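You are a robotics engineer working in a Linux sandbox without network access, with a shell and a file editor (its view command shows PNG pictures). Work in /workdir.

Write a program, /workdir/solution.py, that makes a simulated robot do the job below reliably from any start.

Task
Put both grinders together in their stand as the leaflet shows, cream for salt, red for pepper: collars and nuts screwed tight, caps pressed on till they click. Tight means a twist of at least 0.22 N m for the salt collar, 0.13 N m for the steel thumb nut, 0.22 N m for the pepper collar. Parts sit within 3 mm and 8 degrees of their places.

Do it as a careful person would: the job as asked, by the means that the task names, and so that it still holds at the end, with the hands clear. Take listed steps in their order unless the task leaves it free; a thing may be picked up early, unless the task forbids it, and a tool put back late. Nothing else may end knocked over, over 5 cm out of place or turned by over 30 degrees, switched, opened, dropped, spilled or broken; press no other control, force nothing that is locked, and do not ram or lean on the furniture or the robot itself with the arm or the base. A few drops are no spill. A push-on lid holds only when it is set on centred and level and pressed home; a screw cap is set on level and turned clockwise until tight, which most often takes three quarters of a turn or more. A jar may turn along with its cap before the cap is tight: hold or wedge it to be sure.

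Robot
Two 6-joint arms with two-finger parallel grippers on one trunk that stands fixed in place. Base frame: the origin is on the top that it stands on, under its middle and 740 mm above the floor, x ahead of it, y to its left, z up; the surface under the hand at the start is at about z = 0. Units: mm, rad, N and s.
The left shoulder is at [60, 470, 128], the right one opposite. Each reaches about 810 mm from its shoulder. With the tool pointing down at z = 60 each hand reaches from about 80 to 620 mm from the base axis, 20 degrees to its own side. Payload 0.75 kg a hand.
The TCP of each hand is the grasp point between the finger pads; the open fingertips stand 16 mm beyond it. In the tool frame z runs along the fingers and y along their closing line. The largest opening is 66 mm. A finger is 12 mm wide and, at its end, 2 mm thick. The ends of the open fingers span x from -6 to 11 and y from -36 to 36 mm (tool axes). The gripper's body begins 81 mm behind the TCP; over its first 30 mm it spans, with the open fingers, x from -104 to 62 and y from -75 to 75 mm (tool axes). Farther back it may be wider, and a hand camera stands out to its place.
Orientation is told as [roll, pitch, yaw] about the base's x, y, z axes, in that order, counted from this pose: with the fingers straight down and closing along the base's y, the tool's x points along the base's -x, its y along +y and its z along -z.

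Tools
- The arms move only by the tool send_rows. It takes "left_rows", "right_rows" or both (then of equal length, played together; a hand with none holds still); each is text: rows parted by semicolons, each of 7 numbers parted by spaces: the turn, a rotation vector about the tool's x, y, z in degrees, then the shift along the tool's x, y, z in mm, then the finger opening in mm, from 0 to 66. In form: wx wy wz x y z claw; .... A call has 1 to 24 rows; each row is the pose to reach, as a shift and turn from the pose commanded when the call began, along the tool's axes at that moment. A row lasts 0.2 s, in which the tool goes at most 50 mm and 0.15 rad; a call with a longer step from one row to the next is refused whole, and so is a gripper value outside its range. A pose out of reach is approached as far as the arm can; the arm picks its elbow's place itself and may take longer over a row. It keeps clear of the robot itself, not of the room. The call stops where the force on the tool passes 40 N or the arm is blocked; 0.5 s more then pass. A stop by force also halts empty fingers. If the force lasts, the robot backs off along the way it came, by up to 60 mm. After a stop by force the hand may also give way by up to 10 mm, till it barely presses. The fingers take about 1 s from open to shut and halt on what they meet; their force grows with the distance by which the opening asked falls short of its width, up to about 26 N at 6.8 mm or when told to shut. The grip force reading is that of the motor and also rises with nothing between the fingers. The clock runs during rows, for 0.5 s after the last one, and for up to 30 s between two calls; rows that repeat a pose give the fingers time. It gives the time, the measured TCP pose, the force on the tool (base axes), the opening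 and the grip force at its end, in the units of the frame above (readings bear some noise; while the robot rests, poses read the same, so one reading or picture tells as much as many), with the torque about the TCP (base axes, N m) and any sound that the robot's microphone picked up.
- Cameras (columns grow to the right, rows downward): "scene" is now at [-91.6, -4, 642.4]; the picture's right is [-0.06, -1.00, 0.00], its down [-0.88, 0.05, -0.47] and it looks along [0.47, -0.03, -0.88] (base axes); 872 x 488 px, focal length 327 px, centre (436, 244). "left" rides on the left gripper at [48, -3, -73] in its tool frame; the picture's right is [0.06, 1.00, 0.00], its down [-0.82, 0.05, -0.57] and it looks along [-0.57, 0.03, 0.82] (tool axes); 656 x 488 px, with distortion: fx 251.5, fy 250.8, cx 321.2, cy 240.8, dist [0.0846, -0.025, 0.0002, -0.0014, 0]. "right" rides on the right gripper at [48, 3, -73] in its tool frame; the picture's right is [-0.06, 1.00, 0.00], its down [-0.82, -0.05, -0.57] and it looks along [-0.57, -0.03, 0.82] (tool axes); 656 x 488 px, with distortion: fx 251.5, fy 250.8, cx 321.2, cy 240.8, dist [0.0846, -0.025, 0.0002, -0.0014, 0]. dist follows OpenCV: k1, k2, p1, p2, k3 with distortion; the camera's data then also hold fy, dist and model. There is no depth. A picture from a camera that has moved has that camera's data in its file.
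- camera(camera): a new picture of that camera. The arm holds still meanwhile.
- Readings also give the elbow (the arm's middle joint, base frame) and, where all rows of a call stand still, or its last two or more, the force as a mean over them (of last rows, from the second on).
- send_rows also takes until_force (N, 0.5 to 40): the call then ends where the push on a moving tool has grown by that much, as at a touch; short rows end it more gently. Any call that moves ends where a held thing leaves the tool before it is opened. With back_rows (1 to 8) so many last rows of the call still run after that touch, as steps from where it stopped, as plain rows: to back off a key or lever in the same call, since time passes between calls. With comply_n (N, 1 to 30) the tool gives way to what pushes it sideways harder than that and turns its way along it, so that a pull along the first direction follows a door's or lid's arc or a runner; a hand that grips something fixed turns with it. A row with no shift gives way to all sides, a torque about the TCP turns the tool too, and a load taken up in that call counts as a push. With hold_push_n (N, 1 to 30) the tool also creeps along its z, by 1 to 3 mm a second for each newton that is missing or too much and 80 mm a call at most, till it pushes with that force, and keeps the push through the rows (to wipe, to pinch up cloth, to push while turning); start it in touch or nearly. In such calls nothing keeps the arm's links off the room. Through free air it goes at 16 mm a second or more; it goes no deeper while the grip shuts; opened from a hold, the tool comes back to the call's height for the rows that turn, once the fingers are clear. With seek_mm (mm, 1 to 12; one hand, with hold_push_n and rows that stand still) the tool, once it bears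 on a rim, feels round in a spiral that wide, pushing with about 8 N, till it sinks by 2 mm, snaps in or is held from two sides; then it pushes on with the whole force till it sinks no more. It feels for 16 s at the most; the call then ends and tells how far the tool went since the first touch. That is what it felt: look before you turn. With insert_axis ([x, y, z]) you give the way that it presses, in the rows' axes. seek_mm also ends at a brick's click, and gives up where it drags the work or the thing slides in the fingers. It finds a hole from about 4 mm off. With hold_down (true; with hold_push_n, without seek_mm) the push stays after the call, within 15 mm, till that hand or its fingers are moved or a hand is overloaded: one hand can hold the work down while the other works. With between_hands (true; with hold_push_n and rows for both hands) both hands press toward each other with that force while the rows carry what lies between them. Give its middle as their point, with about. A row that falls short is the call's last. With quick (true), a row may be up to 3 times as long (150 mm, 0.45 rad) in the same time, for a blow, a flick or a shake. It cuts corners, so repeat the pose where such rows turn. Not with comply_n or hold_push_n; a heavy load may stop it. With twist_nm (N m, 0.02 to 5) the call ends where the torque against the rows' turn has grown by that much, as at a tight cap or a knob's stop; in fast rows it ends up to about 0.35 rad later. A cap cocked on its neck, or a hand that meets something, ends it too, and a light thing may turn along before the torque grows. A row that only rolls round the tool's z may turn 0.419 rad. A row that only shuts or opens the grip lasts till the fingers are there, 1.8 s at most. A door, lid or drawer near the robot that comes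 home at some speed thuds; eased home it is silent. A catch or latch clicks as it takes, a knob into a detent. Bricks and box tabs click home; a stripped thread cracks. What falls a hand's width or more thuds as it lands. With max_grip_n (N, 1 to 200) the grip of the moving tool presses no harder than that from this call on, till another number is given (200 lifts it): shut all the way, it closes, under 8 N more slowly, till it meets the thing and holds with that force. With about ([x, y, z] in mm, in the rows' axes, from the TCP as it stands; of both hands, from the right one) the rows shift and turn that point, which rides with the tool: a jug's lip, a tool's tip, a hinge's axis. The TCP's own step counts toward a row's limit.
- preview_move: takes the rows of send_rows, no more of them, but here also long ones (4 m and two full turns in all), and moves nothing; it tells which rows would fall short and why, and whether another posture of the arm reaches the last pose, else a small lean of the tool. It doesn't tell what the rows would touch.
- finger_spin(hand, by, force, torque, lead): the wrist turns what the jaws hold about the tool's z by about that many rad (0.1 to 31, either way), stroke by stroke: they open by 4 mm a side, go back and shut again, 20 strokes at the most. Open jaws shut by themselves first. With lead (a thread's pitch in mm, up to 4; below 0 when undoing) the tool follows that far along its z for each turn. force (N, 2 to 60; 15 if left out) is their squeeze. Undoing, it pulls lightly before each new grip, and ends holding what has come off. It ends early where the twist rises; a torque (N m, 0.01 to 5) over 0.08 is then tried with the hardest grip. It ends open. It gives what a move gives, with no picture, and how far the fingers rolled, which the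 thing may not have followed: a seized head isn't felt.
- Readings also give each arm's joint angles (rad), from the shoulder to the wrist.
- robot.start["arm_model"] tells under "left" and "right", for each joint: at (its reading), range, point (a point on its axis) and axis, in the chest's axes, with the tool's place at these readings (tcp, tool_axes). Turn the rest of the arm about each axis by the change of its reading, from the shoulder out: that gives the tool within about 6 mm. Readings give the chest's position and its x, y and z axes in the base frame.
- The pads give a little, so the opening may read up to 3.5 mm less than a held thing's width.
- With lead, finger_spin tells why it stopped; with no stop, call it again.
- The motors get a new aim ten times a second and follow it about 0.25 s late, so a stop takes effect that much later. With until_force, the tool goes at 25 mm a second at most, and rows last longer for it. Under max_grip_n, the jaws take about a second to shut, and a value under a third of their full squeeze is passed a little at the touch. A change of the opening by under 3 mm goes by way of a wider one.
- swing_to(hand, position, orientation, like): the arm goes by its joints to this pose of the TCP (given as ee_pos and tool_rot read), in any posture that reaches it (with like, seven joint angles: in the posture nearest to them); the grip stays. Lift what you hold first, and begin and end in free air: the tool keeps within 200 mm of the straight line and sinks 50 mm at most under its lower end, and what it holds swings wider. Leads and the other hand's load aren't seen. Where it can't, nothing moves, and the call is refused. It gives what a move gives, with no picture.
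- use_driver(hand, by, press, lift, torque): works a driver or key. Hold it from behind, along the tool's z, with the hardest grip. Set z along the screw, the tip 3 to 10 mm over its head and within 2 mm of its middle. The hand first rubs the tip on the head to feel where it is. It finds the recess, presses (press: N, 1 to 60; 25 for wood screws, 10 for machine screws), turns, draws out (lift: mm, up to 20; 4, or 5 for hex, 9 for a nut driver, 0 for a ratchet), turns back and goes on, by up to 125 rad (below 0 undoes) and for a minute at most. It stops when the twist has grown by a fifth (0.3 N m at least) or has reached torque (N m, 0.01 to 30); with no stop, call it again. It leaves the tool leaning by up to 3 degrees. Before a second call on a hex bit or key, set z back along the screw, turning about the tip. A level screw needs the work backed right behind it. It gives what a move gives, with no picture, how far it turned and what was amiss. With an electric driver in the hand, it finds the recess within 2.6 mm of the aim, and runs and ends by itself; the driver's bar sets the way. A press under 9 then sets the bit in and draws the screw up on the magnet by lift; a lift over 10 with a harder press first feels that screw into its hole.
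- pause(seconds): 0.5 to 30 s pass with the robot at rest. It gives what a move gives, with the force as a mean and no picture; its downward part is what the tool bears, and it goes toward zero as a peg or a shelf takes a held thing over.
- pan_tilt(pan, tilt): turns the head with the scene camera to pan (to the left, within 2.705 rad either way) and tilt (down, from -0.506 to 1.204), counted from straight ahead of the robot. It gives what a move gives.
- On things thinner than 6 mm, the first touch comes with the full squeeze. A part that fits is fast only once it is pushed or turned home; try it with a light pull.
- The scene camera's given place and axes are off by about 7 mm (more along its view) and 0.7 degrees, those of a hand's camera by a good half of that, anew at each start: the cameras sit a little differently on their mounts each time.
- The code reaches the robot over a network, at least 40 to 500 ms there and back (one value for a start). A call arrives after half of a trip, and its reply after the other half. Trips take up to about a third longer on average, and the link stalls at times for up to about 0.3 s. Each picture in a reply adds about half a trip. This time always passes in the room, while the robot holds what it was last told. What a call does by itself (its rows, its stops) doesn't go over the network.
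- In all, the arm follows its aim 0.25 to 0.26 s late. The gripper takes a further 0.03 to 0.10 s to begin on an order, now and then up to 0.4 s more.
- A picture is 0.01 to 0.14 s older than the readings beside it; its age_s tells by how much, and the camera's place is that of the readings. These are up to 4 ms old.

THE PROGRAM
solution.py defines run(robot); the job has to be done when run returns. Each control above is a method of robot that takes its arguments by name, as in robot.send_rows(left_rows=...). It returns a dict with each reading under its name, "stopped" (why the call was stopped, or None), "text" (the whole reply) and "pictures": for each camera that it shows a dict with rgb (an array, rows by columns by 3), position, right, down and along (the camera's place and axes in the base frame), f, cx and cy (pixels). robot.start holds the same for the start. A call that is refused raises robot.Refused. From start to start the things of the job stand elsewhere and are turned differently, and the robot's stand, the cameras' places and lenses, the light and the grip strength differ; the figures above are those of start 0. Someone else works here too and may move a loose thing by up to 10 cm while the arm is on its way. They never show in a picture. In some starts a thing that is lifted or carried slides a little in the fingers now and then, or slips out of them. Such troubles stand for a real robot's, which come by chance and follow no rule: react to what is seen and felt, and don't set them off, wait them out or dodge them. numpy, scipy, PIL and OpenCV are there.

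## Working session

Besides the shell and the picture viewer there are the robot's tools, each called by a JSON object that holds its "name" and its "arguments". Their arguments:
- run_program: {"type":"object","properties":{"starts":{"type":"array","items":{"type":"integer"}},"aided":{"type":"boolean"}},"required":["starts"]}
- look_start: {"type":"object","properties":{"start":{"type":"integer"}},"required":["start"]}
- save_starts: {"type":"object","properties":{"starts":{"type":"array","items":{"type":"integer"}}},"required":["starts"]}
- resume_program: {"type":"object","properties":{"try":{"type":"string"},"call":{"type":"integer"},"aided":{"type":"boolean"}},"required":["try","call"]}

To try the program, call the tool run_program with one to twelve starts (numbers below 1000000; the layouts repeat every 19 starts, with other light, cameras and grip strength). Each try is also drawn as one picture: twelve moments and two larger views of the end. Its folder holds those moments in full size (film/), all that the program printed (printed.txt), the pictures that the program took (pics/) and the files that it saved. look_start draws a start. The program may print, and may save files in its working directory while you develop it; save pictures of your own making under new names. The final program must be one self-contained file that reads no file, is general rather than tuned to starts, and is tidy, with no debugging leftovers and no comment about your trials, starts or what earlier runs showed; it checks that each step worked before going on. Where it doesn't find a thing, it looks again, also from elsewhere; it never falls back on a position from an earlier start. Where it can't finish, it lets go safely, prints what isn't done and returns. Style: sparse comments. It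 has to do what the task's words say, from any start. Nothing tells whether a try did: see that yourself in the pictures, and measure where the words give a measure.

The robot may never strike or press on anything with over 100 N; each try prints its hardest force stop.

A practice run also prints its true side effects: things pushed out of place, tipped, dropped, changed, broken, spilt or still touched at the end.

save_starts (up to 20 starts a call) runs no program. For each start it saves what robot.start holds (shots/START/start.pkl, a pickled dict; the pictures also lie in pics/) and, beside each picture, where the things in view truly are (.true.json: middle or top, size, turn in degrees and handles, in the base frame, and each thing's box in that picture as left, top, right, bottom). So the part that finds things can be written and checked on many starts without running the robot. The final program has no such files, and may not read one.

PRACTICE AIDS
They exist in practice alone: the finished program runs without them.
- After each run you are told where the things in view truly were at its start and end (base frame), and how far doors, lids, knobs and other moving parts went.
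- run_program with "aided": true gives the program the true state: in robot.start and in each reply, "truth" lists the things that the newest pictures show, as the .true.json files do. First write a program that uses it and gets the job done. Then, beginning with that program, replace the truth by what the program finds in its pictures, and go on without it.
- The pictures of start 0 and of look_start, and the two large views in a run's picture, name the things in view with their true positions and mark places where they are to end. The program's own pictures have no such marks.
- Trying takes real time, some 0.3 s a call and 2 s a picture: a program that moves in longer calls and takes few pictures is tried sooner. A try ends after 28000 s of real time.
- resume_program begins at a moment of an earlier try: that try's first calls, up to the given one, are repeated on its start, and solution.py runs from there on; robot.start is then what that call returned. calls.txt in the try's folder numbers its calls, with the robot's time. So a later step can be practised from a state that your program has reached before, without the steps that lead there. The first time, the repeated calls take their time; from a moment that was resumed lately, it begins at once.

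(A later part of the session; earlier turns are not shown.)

{"name": "run_program", "arguments": {"starts": [75,76,77,80,81,83,86,87,88,89,92,93]}}

```text
start 75: the program ran to its end; ended at 1541 s after 1005 calls; force stops 0; side effects: none; picture: runs/027_start75/film.png
truly, at the start (base frame, mm): grinder stand middle [180.0, -20.0, 15.0], turned -90.0 degrees; rock salt jar middle [246.0, 301.0, 43.0], turned -94.0 degrees; jar seal middle [151.0, 308.0, 13.0], turned -94.0 degrees; burr spring middle [50.0, 157.0, 9.0], turned -94.0 degrees; ring burr middle [125.0, 152.0, 11.0], turned -94.0 degrees; cone burr middle [90.0, 194.0, 11.0], turned -94.0 degrees; salt twist head middle [234.0, 146.0, 21.0], turned -94.0 degrees; nylon washer middle [56.0, 237.0, 13.0], turned -94.0 degrees; peppercorn jar middle [244.0, -345.0, 43.0], turned -89.0 degrees; jar seal middle [149.0, -348.0, 13.0], turned -89.0 degrees; burr spring middle [55.0, -192.0, 9.0], turned -89.0 degrees; ring burr middle [130.0, -190.0, 11.0], turned -89.0 degrees; cone burr middle [93.0, -231.0, 11.0], turned -89.0 degrees; pepper twist head middle [240.0, -189.0, 21.0], turned -89.0 degrees; nylon washer middle [57.0, -272.0, 13.0], turned -89.0 degrees; salt collar middle [240.0, 224.0, 34.0], turned -94.0 degrees
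truly, at the end (base frame, mm): grinder stand middle [180.0, -25.0, 15.0], turned -91.0 degrees; rock salt jar middle [189.0, 26.0, 51.0], turned -167.0 degrees; salt twist head middle [188.0, 26.0, 112.0], turned -165.0 degrees; peppercorn jar middle [187.0, -78.0, 51.0], turned 145.0 degrees; jar seal middle [186.0, -77.0, 76.0], turned 99.0 degrees; pepper twist head middle [187.0, -77.0, 112.0], turned -107.0 degrees; nylon washer middle [187.0, -77.0, 128.0], turned -112.0 degrees; salt collar middle [189.0, 26.0, 108.0], turned 11.0 degrees; salt dust cap middle [188.0, 26.0, 137.0], turned -93.0 degrees; pepper collar middle [187.0, -78.0, 108.0], turned -56.0 degrees; steel thumb nut middle [187.0, -78.0, 135.0], turned -122.0 degrees; pepper dust cap middle [187.0, -77.0, 137.0], turned -89.0 degrees; salt parts tray middle [150.0, 230.0, 6.0], turned -94.0 degrees; pepper parts tray middle [152.0, -270.0, 6.0], turned -88.0 degrees; grinder leaflet middle [492.0, -17.0, 133.0], turned -97.0 degrees; blue napkin middle [465.0, 555.0, 22.0], its own corners [[455.0, 601.0, 1.0], [364.0, 583.0, 27.0], [410.0, 517.0, 1.0], [545.0, 565.0, 31.0]], 25% lying open
salt []
pepper []

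start 76: the program ran to its end; ended at 204 s after 146 calls; force stops 6, the hardest at 48 N; side effects: none; picture: runs/027_start76/film.png
truly, at the start (base frame, mm): grinder stand middle [167.0, -5.0, 15.0], turned -93.0 degrees; rock salt jar middle [243.0, 328.0, 43.0], turned -88.0 degrees; jar seal middle [148.0, 325.0, 13.0], turned -88.0 degrees; ring burr middle [137.0, 167.0, 11.0], turned -88.0 degrees; cone burr middle [98.0, 206.0, 11.0], turned -88.0 degrees; salt twist head middle [247.0, 172.0, 21.0], turned -88.0 degrees; nylon washer middle [60.0, 245.0, 13.0], turned -88.0 degrees; peppercorn jar middle [247.0, -348.0, 43.0], turned -91.0 degrees; jar seal middle [152.0, -347.0, 13.0], turned -91.0 degrees; ring burr middle [140.0, -189.0, 11.0], turned -91.0 degrees; cone burr middle [101.0, -228.0, 11.0], turned -91.0 degrees; pepper twist head middle [249.0, -193.0, 21.0], turned -91.0 degrees; nylon washer middle [63.0, -268.0, 13.0], turned -91.0 degrees; salt collar middle [245.0, 250.0, 34.0], turned -88.0 degrees; steel thumb nut middle [58.0, 323.0, 10.0], turned -88.0 degrees; salt dust cap middle [160.0, 247.0, 15.0], turned -88.0 degrees
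truly, at the end (base frame, mm): grinder stand middle [165.0, -6.0, 15.0], turned -92.0 degrees; rock salt jar middle [174.0, 45.0, 51.0], turned -88.0 degrees; jar seal middle [151.0, 315.0, 13.0], turned -87.0 degrees; ring burr middle [139.0, 161.0, 11.0], turned -88.0 degrees; cone burr middle [100.0, 200.0, 11.0], turned -88.0 degrees; salt twist head middle [249.0, 166.0, 21.0], turned -88.0 degrees; nylon washer middle [62.0, 239.0, 13.0], turned -88.0 degrees; peppercorn jar middle [172.0, -58.0, 51.0], turned -91.0 degrees; jar seal middle [152.0, -347.0, 13.0], turned -91.0 degrees; ring burr middle [140.0, -189.0, 11.0], turned -91.0 degrees; cone burr middle [101.0, -228.0, 11.0], turned -91.0 degrees; pepper twist head middle [249.0, -192.0, 21.0], turned -91.0 degrees; nylon washer middle [63.0, -268.0, 13.0], turned -91.0 degrees; salt collar middle [246.0, 245.0, 34.0], turned -88.0 degrees; steel thumb nut middle [59.0, 317.0, 10.0], turned -88.0 degrees; salt dust cap middle [162.0, 242.0, 15.0], turned -88.0 degrees
Stopped: the left arm was stopped
salt ['seal', 'collar', 'spring', 'ring', 'cone', 'head', 'washer', 'nut', 'cap']
pepper ['seal', 'collar', 'spring', 'ring', 'cone', 'head', 'washer', 'nut', 'cap']

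start 77: the program ran to its end; ended at 641 s after 515 calls; force stops 0; side effects: none; picture: runs/027_start77/film.png
truly, at the start (base frame, mm): grinder stand middle [204.0, -29.0, 15.0], turned -79.0 degrees; rock salt jar middle [250.0, 318.0, 43.0], turned -90.0 degrees; jar seal middle [155.0, 318.0, 13.0], turned -90.0 degrees; burr spring middle [65.0, 160.0, 9.0], turned -90.0 degrees; ring burr middle [140.0, 160.0, 11.0], turned -90.0 degrees; cone burr middle [102.0, 200.0, 11.0], turned -90.0 degrees; salt twist head middle [250.0, 162.0, 21.0], turned -90.0 degrees; nylon washer middle [65.0, 240.0, 13.0], turned -90.0 degrees; peppercorn jar middle [250.0, -358.0, 43.0], turned -90.0 degrees; jar seal middle [155.0, -358.0, 13.0], turned -90.0 degrees; burr spring middle [65.0, -200.0, 9.0], turned -90.0 degrees; ring burr middle [140.0, -200.0, 11.0], turned -90.0 degrees; cone burr middle [102.0, -240.0, 11.0], turned -90.0 degrees; pepper twist head middle [250.0, -202.0, 21.0], turned -90.0 degrees; nylon washer middle [65.0, -280.0, 13.0], turned -90.0 degrees; salt collar middle [250.0, 240.0, 34.0], turned -90.0 degrees
truly, at the end (base frame, mm): grinder stand middle [206.0, -29.0, 15.0], turned -79.0 degrees; rock salt jar middle [203.0, 24.0, 51.0], turned -145.0 degrees; jar seal middle [203.0, 23.0, 76.0], turned -146.0 degrees; burr spring middle [65.0, 160.0, 9.0], turned -90.0 degrees; ring burr middle [140.0, 160.0, 11.0], turned -90.0 degrees; cone burr middle [102.0, 200.0, 11.0], turned -90.0 degrees; salt twist head middle [250.0, 162.0, 21.0], turned -90.0 degrees; nylon washer middle [65.0, 240.0, 13.0], turned -90.0 degrees; peppercorn jar middle [224.0, -78.0, 51.0], turned -87.0 degrees; jar seal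 middle [224.0, -78.0, 76.0], turned -138.0 degrees; burr spring middle [62.0, -205.0, 9.0], turned -89.0 degrees; ring burr middle [136.0, -205.0, 11.0], turned -89.0 degrees; cone burr middle [98.0, -246.0, 11.0], turned -89.0 degrees; pepper twist head middle [246.0, -206.0, 21.0], turned -89.0 degrees; nylon washer middle [62.0, -286.0, 13.0], turned -89.0 degrees; salt collar middle [203.0, 24.0, 108.0], turned -37.0 degrees
Stopped: the collar cannot be found within reach
salt ['spring', 'ring', 'cone', 'head', 'washer', 'nut', 'cap']
pepper ['collar', 'spring', 'ring', 'cone', 'head', 'washer', 'nut', 'cap']

start 80: the program ran to its end; ended at 1320 s after 1041 calls; force stops 0; side effects: none; picture: runs/027_start80/film.png
truly, at the start (base frame, mm): grinder stand middle [187.0, -7.0, 15.0], turned -96.0 degrees; rock salt jar middle [250.0, 318.0, 43.0], turned -90.0 degrees; jar seal middle [155.0, 318.0, 13.0], turned -90.0 degrees; ring burr middle [140.0, 160.0, 11.0], turned -90.0 degrees; cone burr middle [102.0, 200.0, 11.0], turned -90.0 degrees; salt twist head middle [250.0, 162.0, 21.0], turned -90.0 degrees; nylon washer middle [65.0, 240.0, 13.0], turned -90.0 degrees; peppercorn jar middle [236.0, -349.0, 43.0], turned -92.0 degrees; jar seal middle [141.0, -346.0, 13.0], turned -92.0 degrees; ring burr middle [131.0, -187.0, 11.0], turned -92.0 degrees; cone burr middle [92.0, -226.0, 11.0], turned -92.0 degrees; pepper twist head middle [241.0, -193.0, 21.0], turned -92.0 degrees; nylon washer middle [53.0, -265.0, 13.0], turned -92.0 degrees; salt collar middle [250.0, 240.0, 34.0], turned -90.0 degrees; steel thumb nut middle [65.0, 318.0, 10.0], turned -90.0 degrees; salt dust cap middle [165.0, 240.0, 15.0],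 turned -90.0 degrees
truly, at the end (base frame, mm): grinder stand middle [189.0, -9.0, 15.0], turned -97.0 degrees; rock salt jar middle [203.0, 41.0, 51.0], turned -150.0 degrees; salt twist head middle [204.0, 42.0, 112.0], turned -96.0 degrees; peppercorn jar middle [191.0, -62.0, 51.0], turned -135.0 degrees; jar seal middle [192.0, -62.0, 76.0], turned 178.0 degrees; pepper twist head middle [191.0, -62.0, 112.0], turned 67.0 degrees; nylon washer middle [191.0, -62.0, 128.0], turned 72.0 degrees; salt collar middle [203.0, 41.0, 108.0], turned -28.0 degrees; salt dust cap middle [204.0, 42.0, 137.0], turned -83.0 degrees; pepper collar middle [191.0, -62.0, 108.0], turned 15.0 degrees; steel thumb nut middle [191.0, -62.0, 135.0], turned 55.0 degrees; pepper dust cap middle [191.0, -62.0, 137.0], turned -92.0 degrees; salt parts tray middle [160.0, 240.0, 6.0], turned -90.0 degrees; pepper parts tray middle [147.0, -270.0, 6.0], turned -92.0 degrees; grinder leaflet middle [536.0, -37.0, 133.0], turned -76.0 degrees; blue napkin middle [465.0, 555.0, 22.0], its own corners [[455.0, 601.0, 1.0], [364.0, 583.0, 27.0], [410.0, 517.0, 1.0], [545.0, 565.0, 31.0]], 25% lying open
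salt []
pepper []

start 81: the program ran to its end; ended at 1475 s after 1010 calls; force stops 0; side effects: none; picture: runs/027_start81/film.png
truly, at the start (base frame, mm): grinder stand middle [192.0, -17.0, 15.0], turned -95.0 degrees; rock salt jar middle [241.0, 309.0, 43.0], turned -93.0 degrees; jar seal middle [146.0, 314.0, 13.0], turned -93.0 degrees; burr spring middle [47.0, 162.0, 9.0], turned -93.0 degrees; ring burr middle [122.0, 157.0, 11.0], turned -93.0 degrees; cone burr middle [86.0, 200.0, 11.0], turned -93.0 degrees; salt twist head middle [232.0, 153.0, 21.0], turned -93.0 degrees; nylon washer middle [52.0, 242.0, 13.0], turned -93.0 degrees; peppercorn jar middle [243.0, -355.0, 43.0], turned -94.0 degrees; jar seal middle [148.0, -348.0, 13.0], turned -94.0 degrees; ring burr middle [144.0, -190.0, 11.0], turned -94.0 degrees; cone burr middle [103.0, -227.0, 11.0], turned -94.0 degrees; pepper twist head middle [253.0, -199.0, 21.0], turned -94.0 degrees; nylon washer middle [64.0, -264.0, 13.0], turned -94.0 degrees; salt collar middle [236.0, 231.0, 34.0], turned -93.0 degrees; steel thumb nut middle [56.0, 319.0, 10.0], turned -93.0 degrees
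truly, at the end (base frame, mm): grinder stand middle [190.0, -24.0, 15.0], turned -96.0 degrees; rock salt jar middle [203.0, 26.0, 51.0], turned 162.0 degrees; salt twist head middle [202.0, 27.0, 112.0], turned 176.0 degrees; peppercorn jar middle [192.0, -77.0, 51.0], turned 100.0 degrees; jar seal middle [192.0, -77.0, 76.0], turned 54.0 degrees; pepper twist head middle [192.0, -77.0, 112.0], turned -117.0 degrees; nylon washer middle [192.0, -77.0, 128.0], turned -115.0 degrees; salt collar middle [203.0, 26.0, 108.0], turned -9.0 degrees; salt dust cap middle [202.0, 27.0, 137.0], turned -91.0 degrees; pepper collar middle [192.0, -77.0, 108.0], turned -83.0 degrees; steel thumb nut middle [192.0, -77.0, 135.0], turned -127.0 degrees; pepper dust cap middle [192.0, -77.0, 137.0], turned -94.0 degrees; pepper parts tray middle [158.0, -271.0, 6.0], turned -94.0 degrees; salt parts tray middle [147.0, 236.0, 6.0], turned -93.0 degrees; grinder leaflet middle [459.0, -59.0, 133.0], turned -79.0 degrees; blue napkin middle [465.0, 555.0, 22.0], its own corners [[455.0, 601.0, 1.0], [364.0, 583.0, 27.0], [410.0, 517.0, 1.0], [545.0, 565.0, 31.0]], 25% lying open
salt []
pepper []

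start 83: the program ran to its end; ended at 1470 s after 1033 calls; force stops 0; side effects: none; picture: runs/027_start83/film.png
truly, at the start (base frame, mm): grinder stand middle [198.0, -12.0, 15.0], turned -90.0 degrees; rock salt jar middle [244.0, 314.0, 43.0], turned -92.0 degrees; jar seal middle [149.0, 318.0, 13.0], turned -92.0 degrees; ring burr middle [128.0, 160.0, 11.0], turned -92.0 degrees; cone burr middle [91.0, 202.0, 11.0], turned -92.0 degrees; salt twist head middle [238.0, 158.0, 21.0], turned -92.0 degrees; nylon washer middle [56.0, 243.0, 13.0], turned -92.0 degrees; peppercorn jar middle [249.0, -343.0, 43.0], turned -91.0 degrees; jar seal middle [154.0, -341.0, 13.0], turned -91.0 degrees; ring burr middle [141.0, -183.0, 11.0], turned -91.0 degrees; cone burr middle [103.0, -222.0, 11.0], turned -91.0 degrees; pepper twist head middle [251.0, -187.0, 21.0], turned -91.0 degrees; nylon washer middle [65.0, -262.0, 13.0], turned -91.0 degrees; salt collar middle [241.0, 236.0, 34.0], turned -92.0 degrees; steel thumb nut middle [59.0, 321.0, 10.0], turned -92.0 degrees; salt dust cap middle [156.0, 239.0, 15.0], turned -92.0 degrees
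truly, at the end (base frame, mm): grinder stand middle [201.0, -14.0, 15.0], turned -91.0 degrees; rock salt jar middle [210.0, 37.0, 51.0], turned 176.0 degrees; salt twist head middle [211.0, 38.0, 112.0], turned -179.0 degrees; peppercorn jar middle [209.0, -66.0, 51.0], turned 167.0 degrees; jar seal middle [210.0, -66.0, 76.0], turned 81.0 degrees; pepper twist head middle [209.0, -65.0, 112.0], turned -105.0 degrees; nylon washer middle [209.0, -66.0, 128.0], turned -104.0 degrees; salt collar middle [210.0, 37.0, 108.0], turned 5.0 degrees; salt dust cap middle [211.0, 38.0, 137.0], turned -92.0 degrees; pepper collar middle [209.0, -66.0, 108.0], turned -33.0 degrees; steel thumb nut middle [209.0, -66.0, 135.0], turned -119.0 degrees; pepper dust cap middle [209.0, -65.0, 137.0], turned -90.0 degrees; salt parts tray middle [151.0, 240.0, 6.0], turned -92.0 degrees; pepper parts tray middle [159.0, -265.0, 6.0], turned -91.0 degrees; grinder leaflet middle [527.0, -97.0, 133.0], turned -92.0 degrees; blue napkin middle [465.0, 555.0, 22.0], its own corners [[454.0, 601.0, 1.0], [363.0, 583.0, 27.0], [410.0, 517.0, 1.0], [544.0, 565.0, 31.0]], 25% lying open
salt []
pepper []

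start 86: the program ran to its end; ended at 1588 s after 1066 calls; force stops 0; side effects: none; picture: runs/027_start86/film.png
truly, at the start (base frame, mm): grinder stand middle [180.0, -20.0, 15.0], turned -90.0 degrees; rock salt jar middle [246.0, 313.0, 43.0], turned -88.0 degrees; jar seal middle [151.0, 309.0, 13.0], turned -88.0 degrees; burr spring middle [68.0, 147.0, 9.0], turned -88.0 degrees; ring burr middle [143.0, 151.0, 11.0], turned -88.0 degrees; cone burr middle [103.0, 189.0, 11.0], turned -88.0 degrees; salt twist head middle [253.0, 157.0, 21.0], turned -88.0 degrees; nylon washer middle [64.0, 227.0, 13.0], turned -88.0 degrees; peppercorn jar middle [251.0, -342.0, 43.0], turned -88.0 degrees; jar seal middle [156.0, -347.0, 13.0], turned -88.0 degrees; ring burr middle [134.0, -189.0, 11.0], turned -88.0 degrees; cone burr middle [98.0, -231.0, 11.0], turned -88.0 degrees; pepper twist head middle [244.0, -187.0, 21.0], turned -88.0 degrees; nylon washer middle [62.0, -273.0, 13.0], turned -88.0 degrees; salt collar middle [249.0, 235.0, 34.0], turned -88.0 degrees; steel thumb nut middle [61.0, 305.0, 10.0], turned -88.0 degrees
truly, at the end (base frame, mm): grinder stand middle [183.0, -17.0, 15.0], turned -90.0 degrees; rock salt jar middle [190.0, 36.0, 51.0], turned 54.0 degrees; salt twist head middle [190.0, 36.0, 112.0], turned 74.0 degrees; peppercorn jar middle [192.0, -68.0, 51.0], turned -128.0 degrees; jar seal middle [192.0, -68.0, 76.0], turned 142.0 degrees; pepper twist head middle [191.0, -69.0, 112.0], turned -154.0 degrees; nylon washer middle [191.0, -68.0, 128.0], turned -153.0 degrees; salt collar middle [190.0, 36.0, 108.0], turned -117.0 degrees; salt dust cap middle [190.0, 36.0, 137.0], turned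 -88.0 degrees; pepper collar middle [192.0, -68.0, 108.0], turned 30.0 degrees; steel thumb nut middle [192.0, -68.0, 135.0], turned -119.0 degrees; pepper dust cap middle [191.0, -69.0, 137.0], turned -88.0 degrees; salt parts tray middle [159.0, 233.0, 6.0], turned -88.0 degrees; pepper parts tray middle [157.0, -268.0, 6.0], turned -88.0 degrees; grinder leaflet middle [455.0, -51.0, 133.0], turned -81.0 degrees; blue napkin middle [465.0, 555.0, 22.0], its own corners [[455.0, 601.0, 1.0], [364.0, 583.0, 27.0], [410.0, 517.0, 1.0], [545.0, 565.0, 31.0]], 25% lying open
salt []
pepper []

start 87: the program ran to its end; ended at 239 s after 164 calls; force stops 0; side effects: none; picture: runs/027_start87/film.png
truly, at the start (base frame, mm): grinder stand middle [180.0, -20.0, 15.0], turned -90.0 degrees; rock salt jar middle [241.0, 305.0, 43.0], turned -88.0 degrees; jar seal middle [146.0, 302.0, 13.0], turned -88.0 degrees; ring burr middle [136.0, 144.0, 11.0], turned -88.0 degrees; cone burr middle [97.0, 182.0, 11.0], turned -88.0 degrees; salt twist head middle [246.0, 149.0, 21.0], turned -88.0 degrees; nylon washer middle [59.0, 221.0, 13.0], turned -88.0 degrees; peppercorn jar middle [239.0, -341.0, 43.0], turned -87.0 degrees; jar seal middle [144.0, -347.0, 13.0], turned -87.0 degrees; burr spring middle [45.0, -194.0, 9.0], turned -87.0 degrees; ring burr middle [120.0, -190.0, 11.0], turned -87.0 degrees; cone burr middle [85.0, -232.0, 11.0], turned -87.0 degrees; pepper twist head middle [230.0, -185.0, 21.0], turned -87.0 degrees; nylon washer middle [50.0, -274.0, 13.0], turned -87.0 degrees; salt collar middle [244.0, 227.0, 34.0], turned -88.0 degrees; steel thumb nut middle [56.0, 299.0, 10.0], turned -88.0 degrees
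truly, at the end (base frame, mm): grinder stand middle [180.0, -20.0, 15.0], turned -90.0 degrees; rock salt jar middle [241.0, 305.0, 43.0], turned -88.0 degrees; jar seal middle [146.0, 302.0, 13.0], turned -88.0 degrees; ring burr middle [136.0, 144.0, 11.0], turned -88.0 degrees; cone burr middle [97.0, 182.0, 11.0], turned -88.0 degrees; salt twist head middle [246.0, 149.0, 21.0], turned -88.0 degrees; nylon washer middle [59.0, 221.0, 13.0], turned -88.0 degrees; peppercorn jar middle [239.0, -341.0, 43.0], turned -87.0 degrees; jar seal middle [144.0, -347.0, 13.0], turned -87.0 degrees; burr spring middle [45.0, -194.0, 9.0], turned -87.0 degrees; ring burr middle [120.0, -190.0, 11.0], turned -87.0 degrees; cone burr middle [85.0, -232.0, 11.0], turned -87.0 degrees; pepper twist head middle [230.0, -185.0, 21.0], turned -87.0 degrees; nylon washer middle [50.0, -274.0, 13.0], turned -87.0 degrees; salt collar middle [244.0, 227.0, 34.0], turned -88.0 degrees; steel thumb nut middle [56.0, 299.0, 10.0], turned -88.0 degrees
Stopped: the jar cannot be found within reach
salt ['jar', 'seal', 'collar', 'spring', 'ring', 'cone', 'head', 'washer', 'nut', 'cap']
pepper ['jar', 'seal', 'collar', 'spring', 'ring', 'cone', 'head', 'washer', 'nut', 'cap']

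start 88: the program ran to its end; ended at 256 s after 215 calls; force stops 0; side effects: none; picture: runs/027_start88/film.png
truly, at the start (base frame, mm): grinder stand middle [154.0, -23.0, 15.0], turned -72.0 degrees; rock salt jar middle [244.0, 311.0, 43.0], turned -93.0 degrees; jar seal middle [149.0, 317.0, 13.0], turned -93.0 degrees; ring burr middle [125.0, 160.0, 11.0], turned -93.0 degrees; cone burr middle [90.0, 202.0, 11.0], turned -93.0 degrees; salt twist head middle [235.0, 156.0, 21.0], turned -93.0 degrees; nylon washer middle [55.0, 244.0, 13.0], turned -93.0 degrees; peppercorn jar middle [250.0, -358.0, 43.0], turned -90.0 degrees; jar seal middle [155.0, -358.0, 13.0], turned -90.0 degrees; ring burr middle [140.0, -200.0, 11.0], turned -90.0 degrees; cone burr middle [102.0, -240.0, 11.0], turned -90.0 degrees; pepper twist head middle [250.0, -202.0, 21.0], turned -90.0 degrees; nylon washer middle [65.0, -280.0, 13.0], turned -90.0 degrees; salt collar middle [240.0, 233.0, 34.0], turned -93.0 degrees; steel thumb nut middle [59.0, 322.0, 10.0], turned -93.0 degrees; salt dust cap middle [155.0, 238.0, 15.0], turned -93.0 degrees
truly, at the end (base frame, mm): grinder stand middle [153.0, -24.0, 15.0], turned -72.0 degrees; rock salt jar middle [144.0, 27.0, 51.0], turned -93.0 degrees; jar seal middle [144.0, 27.0, 76.0], turned -88.0 degrees; ring burr middle [126.0, 167.0, 11.0], turned -92.0 degrees; cone burr middle [89.0, 208.0, 11.0], turned -92.0 degrees; salt twist head middle [236.0, 164.0, 21.0], turned -92.0 degrees; nylon washer middle [54.0, 250.0, 13.0], turned -92.0 degrees; peppercorn jar middle [178.0, -70.0, 51.0], turned -90.0 degrees; jar seal middle [178.0, -71.0, 76.0], turned -135.0 degrees; ring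 burr middle [140.0, -200.0, 11.0], turned -90.0 degrees; cone burr middle [102.0, -240.0, 11.0], turned -90.0 degrees; pepper twist head middle [250.0, -202.0, 21.0], turned -90.0 degrees; nylon washer middle [65.0, -280.0, 13.0], turned -90.0 degrees; salt collar middle [239.0, 242.0, 34.0], turned -92.0 degrees; steel thumb nut middle [57.0, 328.0, 10.0], turned -92.0 degrees; salt dust cap middle [154.0, 246.0, 15.0], turned -92.0 degrees
Stopped: the collar was not gripped well
salt ['collar', 'spring', 'ring', 'cone', 'head', 'washer', 'nut', 'cap']
pepper ['collar', 'spring', 'ring', 'cone', 'head', 'washer', 'nut', 'cap']

start 89: the program ran to its end; ended at 1303 s after 961 calls; force stops 0; side effects: none; picture: runs/027_start89/film.png
truly, at the start (base frame, mm): grinder stand middle [179.0, -14.0, 15.0], turned -93.0 degrees; rock salt jar middle [254.0, 319.0, 43.0], turned -91.0 degrees; jar seal middle [159.0, 321.0, 13.0], turned -91.0 degrees; burr spring middle [66.0, 165.0, 9.0], turned -91.0 degrees; ring burr middle [141.0, 163.0, 11.0], turned -91.0 degrees; cone burr middle [104.0, 204.0, 11.0], turned -91.0 degrees; salt twist head middle [251.0, 163.0, 21.0], turned -91.0 degrees; nylon washer middle [68.0, 245.0, 13.0], turned -91.0 degrees; peppercorn jar middle [232.0, -349.0, 43.0], turned -92.0 degrees; jar seal middle [137.0, -346.0, 13.0], turned -92.0 degrees; burr spring middle [52.0, -185.0, 9.0], turned -92.0 degrees; ring burr middle [127.0, -188.0, 11.0], turned -92.0 degrees; cone burr middle [88.0, -226.0, 11.0], turned -92.0 degrees; pepper twist head middle [237.0, -193.0, 21.0], turned -92.0 degrees; nylon washer middle [49.0, -265.0, 13.0], turned -92.0 degrees; salt collar middle [253.0, 241.0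, 34.0], turned -91.0 degrees
truly, at the end (base frame, mm): grinder stand middle [179.0, -14.0, 15.0], turned -94.0 degrees; rock salt jar middle [191.0, 36.0, 51.0], turned -163.0 degrees; salt twist head middle [191.0, 37.0, 112.0], turned -103.0 degrees; peppercorn jar middle [184.0, -66.0, 51.0], turned 80.0 degrees; jar seal middle [185.0, -66.0, 76.0], turned 35.0 degrees; pepper twist head middle [185.0, -66.0, 112.0], turned -101.0 degrees; nylon washer middle [185.0, -66.0, 128.0], turned -101.0 degrees; salt collar middle [191.0, 36.0, 108.0], turned 20.0 degrees; salt dust cap middle [191.0, 37.0, 137.0], turned -91.0 degrees; pepper collar middle [184.0, -66.0, 108.0], turned -121.0 degrees; steel thumb nut middle [184.0, -66.0, 135.0], turned -76.0 degrees; pepper dust cap middle [185.0, -66.0, 137.0], turned -91.0 degrees; salt parts tray middle [163.0, 243.0, 6.0], turned -91.0 degrees; pepper parts tray middle [144.0, -268.0, 6.0], turned -92.0 degrees; grinder leaflet middle [498.0, -2.0, 133.0], turned -94.0 degrees; blue napkin middle [465.0, 555.0, 22.0], its own corners [[455.0, 601.0, 1.0], [364.0, 583.0, 27.0], [410.0, 517.0, 1.0], [545.0, 565.0, 31.0]], 25% lying open
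salt []
pepper []

start 92: the program ran to its end; ended at 1364 s after 1071 calls; force stops 0; side effects: none; picture: runs/027_start92/film.png
truly, at the start (base frame, mm): grinder stand middle [180.0, -20.0, 15.0], turned -90.0 degrees; rock salt jar middle [243.0, 310.0, 43.0], turned -90.0 degrees; jar seal middle [148.0, 309.0, 13.0], turned -90.0 degrees; ring burr middle [134.0, 151.0, 11.0], turned -90.0 degrees; cone burr middle [95.0, 191.0, 11.0], turned -90.0 degrees; salt twist head middle [244.0, 154.0, 21.0], turned -90.0 degrees; nylon washer middle [58.0, 231.0, 13.0], turned -90.0 degrees; peppercorn jar middle [255.0, -341.0, 43.0], turned -90.0 degrees; jar seal middle [160.0, -342.0, 13.0], turned -90.0 degrees; burr spring middle [69.0, -184.0, 9.0], turned -90.0 degrees; ring burr middle [144.0, -184.0, 11.0], turned -90.0 degrees; cone burr middle [106.0, -224.0, 11.0], turned -90.0 degrees; pepper twist head middle [254.0, -185.0, 21.0], turned -90.0 degrees; nylon washer middle [69.0, -264.0, 13.0], turned -90.0 degrees; salt collar middle [243.0, 232.0, 34.0], turned -90.0 degrees; steel thumb nut middle [58.0, 309.0, 10.0], turned -90.0 degrees
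truly, at the end (base frame, mm): grinder stand middle [184.0, -22.0, 15.0], turned -90.0 degrees; rock salt jar middle [193.0, 29.0, 51.0], turned 114.0 degrees; salt twist head middle [193.0, 29.0, 112.0], turned 117.0 degrees; peppercorn jar middle [193.0, -74.0, 51.0], turned 19.0 degrees; jar seal middle [193.0, -74.0, 76.0], turned -12.0 degrees; pepper twist head middle [193.0, -75.0, 112.0], turned 103.0 degrees; nylon washer middle [193.0, -75.0, 128.0], turned 98.0 degrees; salt collar middle [193.0, 29.0, 108.0], turned -57.0 degrees; salt dust cap middle [193.0, 29.0, 137.0], turned -90.0 degrees; pepper collar middle [193.0, -74.0, 108.0], turned 178.0 degrees; steel thumb nut middle [193.0, -74.0, 135.0], turned 89.0 degrees; pepper dust cap middle [193.0, -75.0, 137.0], turned -90.0 degrees; pepper parts tray middle [164.0, -264.0, 6.0], turned -89.0 degrees; salt parts tray middle [153.0, 232.0, 6.0], turned -90.0 degrees; grinder leaflet middle [448.0, -44.0, 133.0], turned -82.0 degrees; blue napkin middle [465.0, 555.0, 22.0], its own corners [[455.0, 601.0, 1.0], [364.0, 583.0, 27.0], [410.0, 517.0, 1.0], [545.0, 565.0, 31.0]], 25% lying open
salt []
pepper []

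start 93: the program ran to its end; ended at 1291 s after 1078 calls; force stops 0; side effects: none; picture: runs/027_start93/film.png
truly, at the start (base frame, mm): grinder stand middle [233.0, -36.0, 15.0], turned -89.0 degrees; rock salt jar middle [250.0, 318.0, 43.0], turned -90.0 degrees; jar seal middle [155.0, 318.0, 13.0], turned -90.0 degrees; burr spring middle [65.0, 160.0, 9.0], turned -90.0 degrees; ring burr middle [140.0, 160.0, 11.0], turned -90.0 degrees; cone burr middle [102.0, 200.0, 11.0], turned -90.0 degrees; salt twist head middle [250.0, 162.0, 21.0], turned -90.0 degrees; nylon washer middle [65.0, 240.0, 13.0], turned -90.0 degrees; peppercorn jar middle [250.0, -358.0, 43.0], turned -90.0 degrees; jar seal middle [155.0, -358.0, 13.0], turned -90.0 degrees; burr spring middle [65.0, -200.0, 9.0], turned -90.0 degrees; ring burr middle [140.0, -200.0, 11.0], turned -90.0 degrees; cone burr middle [102.0, -240.0, 11.0], turned -90.0 degrees; pepper twist head middle [250.0, -202.0, 21.0], turned -90.0 degrees; nylon washer middle [65.0, -280.0, 13.0], turned -90.0 degrees; salt collar middle [250.0, 240.0, 34.0], turned -90.0 degrees
truly, at the end (base frame, mm): grinder stand middle [235.0, -43.0, 15.0], turned -91.0 degrees; rock salt jar middle [244.0, 9.0, 51.0], turned -170.0 degrees; salt twist head middle [244.0, 9.0, 112.0], turned -107.0 degrees; peppercorn jar middle [243.0, -96.0, 51.0], turned -117.0 degrees; jar seal middle [243.0, -96.0, 76.0], turned -162.0 degrees; pepper twist head middle [242.0, -95.0, 112.0], turned -39.0 degrees; nylon washer middle [243.0, -95.0, 128.0], turned -101.0 degrees; salt collar middle [244.0, 9.0, 108.0], turned -142.0 degrees; salt dust cap middle [244.0, 9.0, 137.0], turned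 -83.0 degrees; pepper collar middle [243.0, -96.0, 108.0], turned 43.0 degrees; steel thumb nut middle [243.0, -96.0, 135.0], turned -101.0 degrees; pepper dust cap middle [242.0, -95.0, 137.0], turned -91.0 degrees; salt parts tray middle [160.0, 241.0, 6.0], turned -90.0 degrees; pepper parts tray middle [159.0, -280.0, 6.0], turned -90.0 degrees; grinder leaflet middle [487.0, -10.0, 133.0], turned -83.0 degrees; blue napkin middle [465.0, 555.0, 22.0], its own corners [[455.0, 601.0, 1.0], [364.0, 583.0, 27.0], [410.0, 517.0, 1.0], [545.0, 565.0, 31.0]], 25% lying open
salt []
pepper []
```

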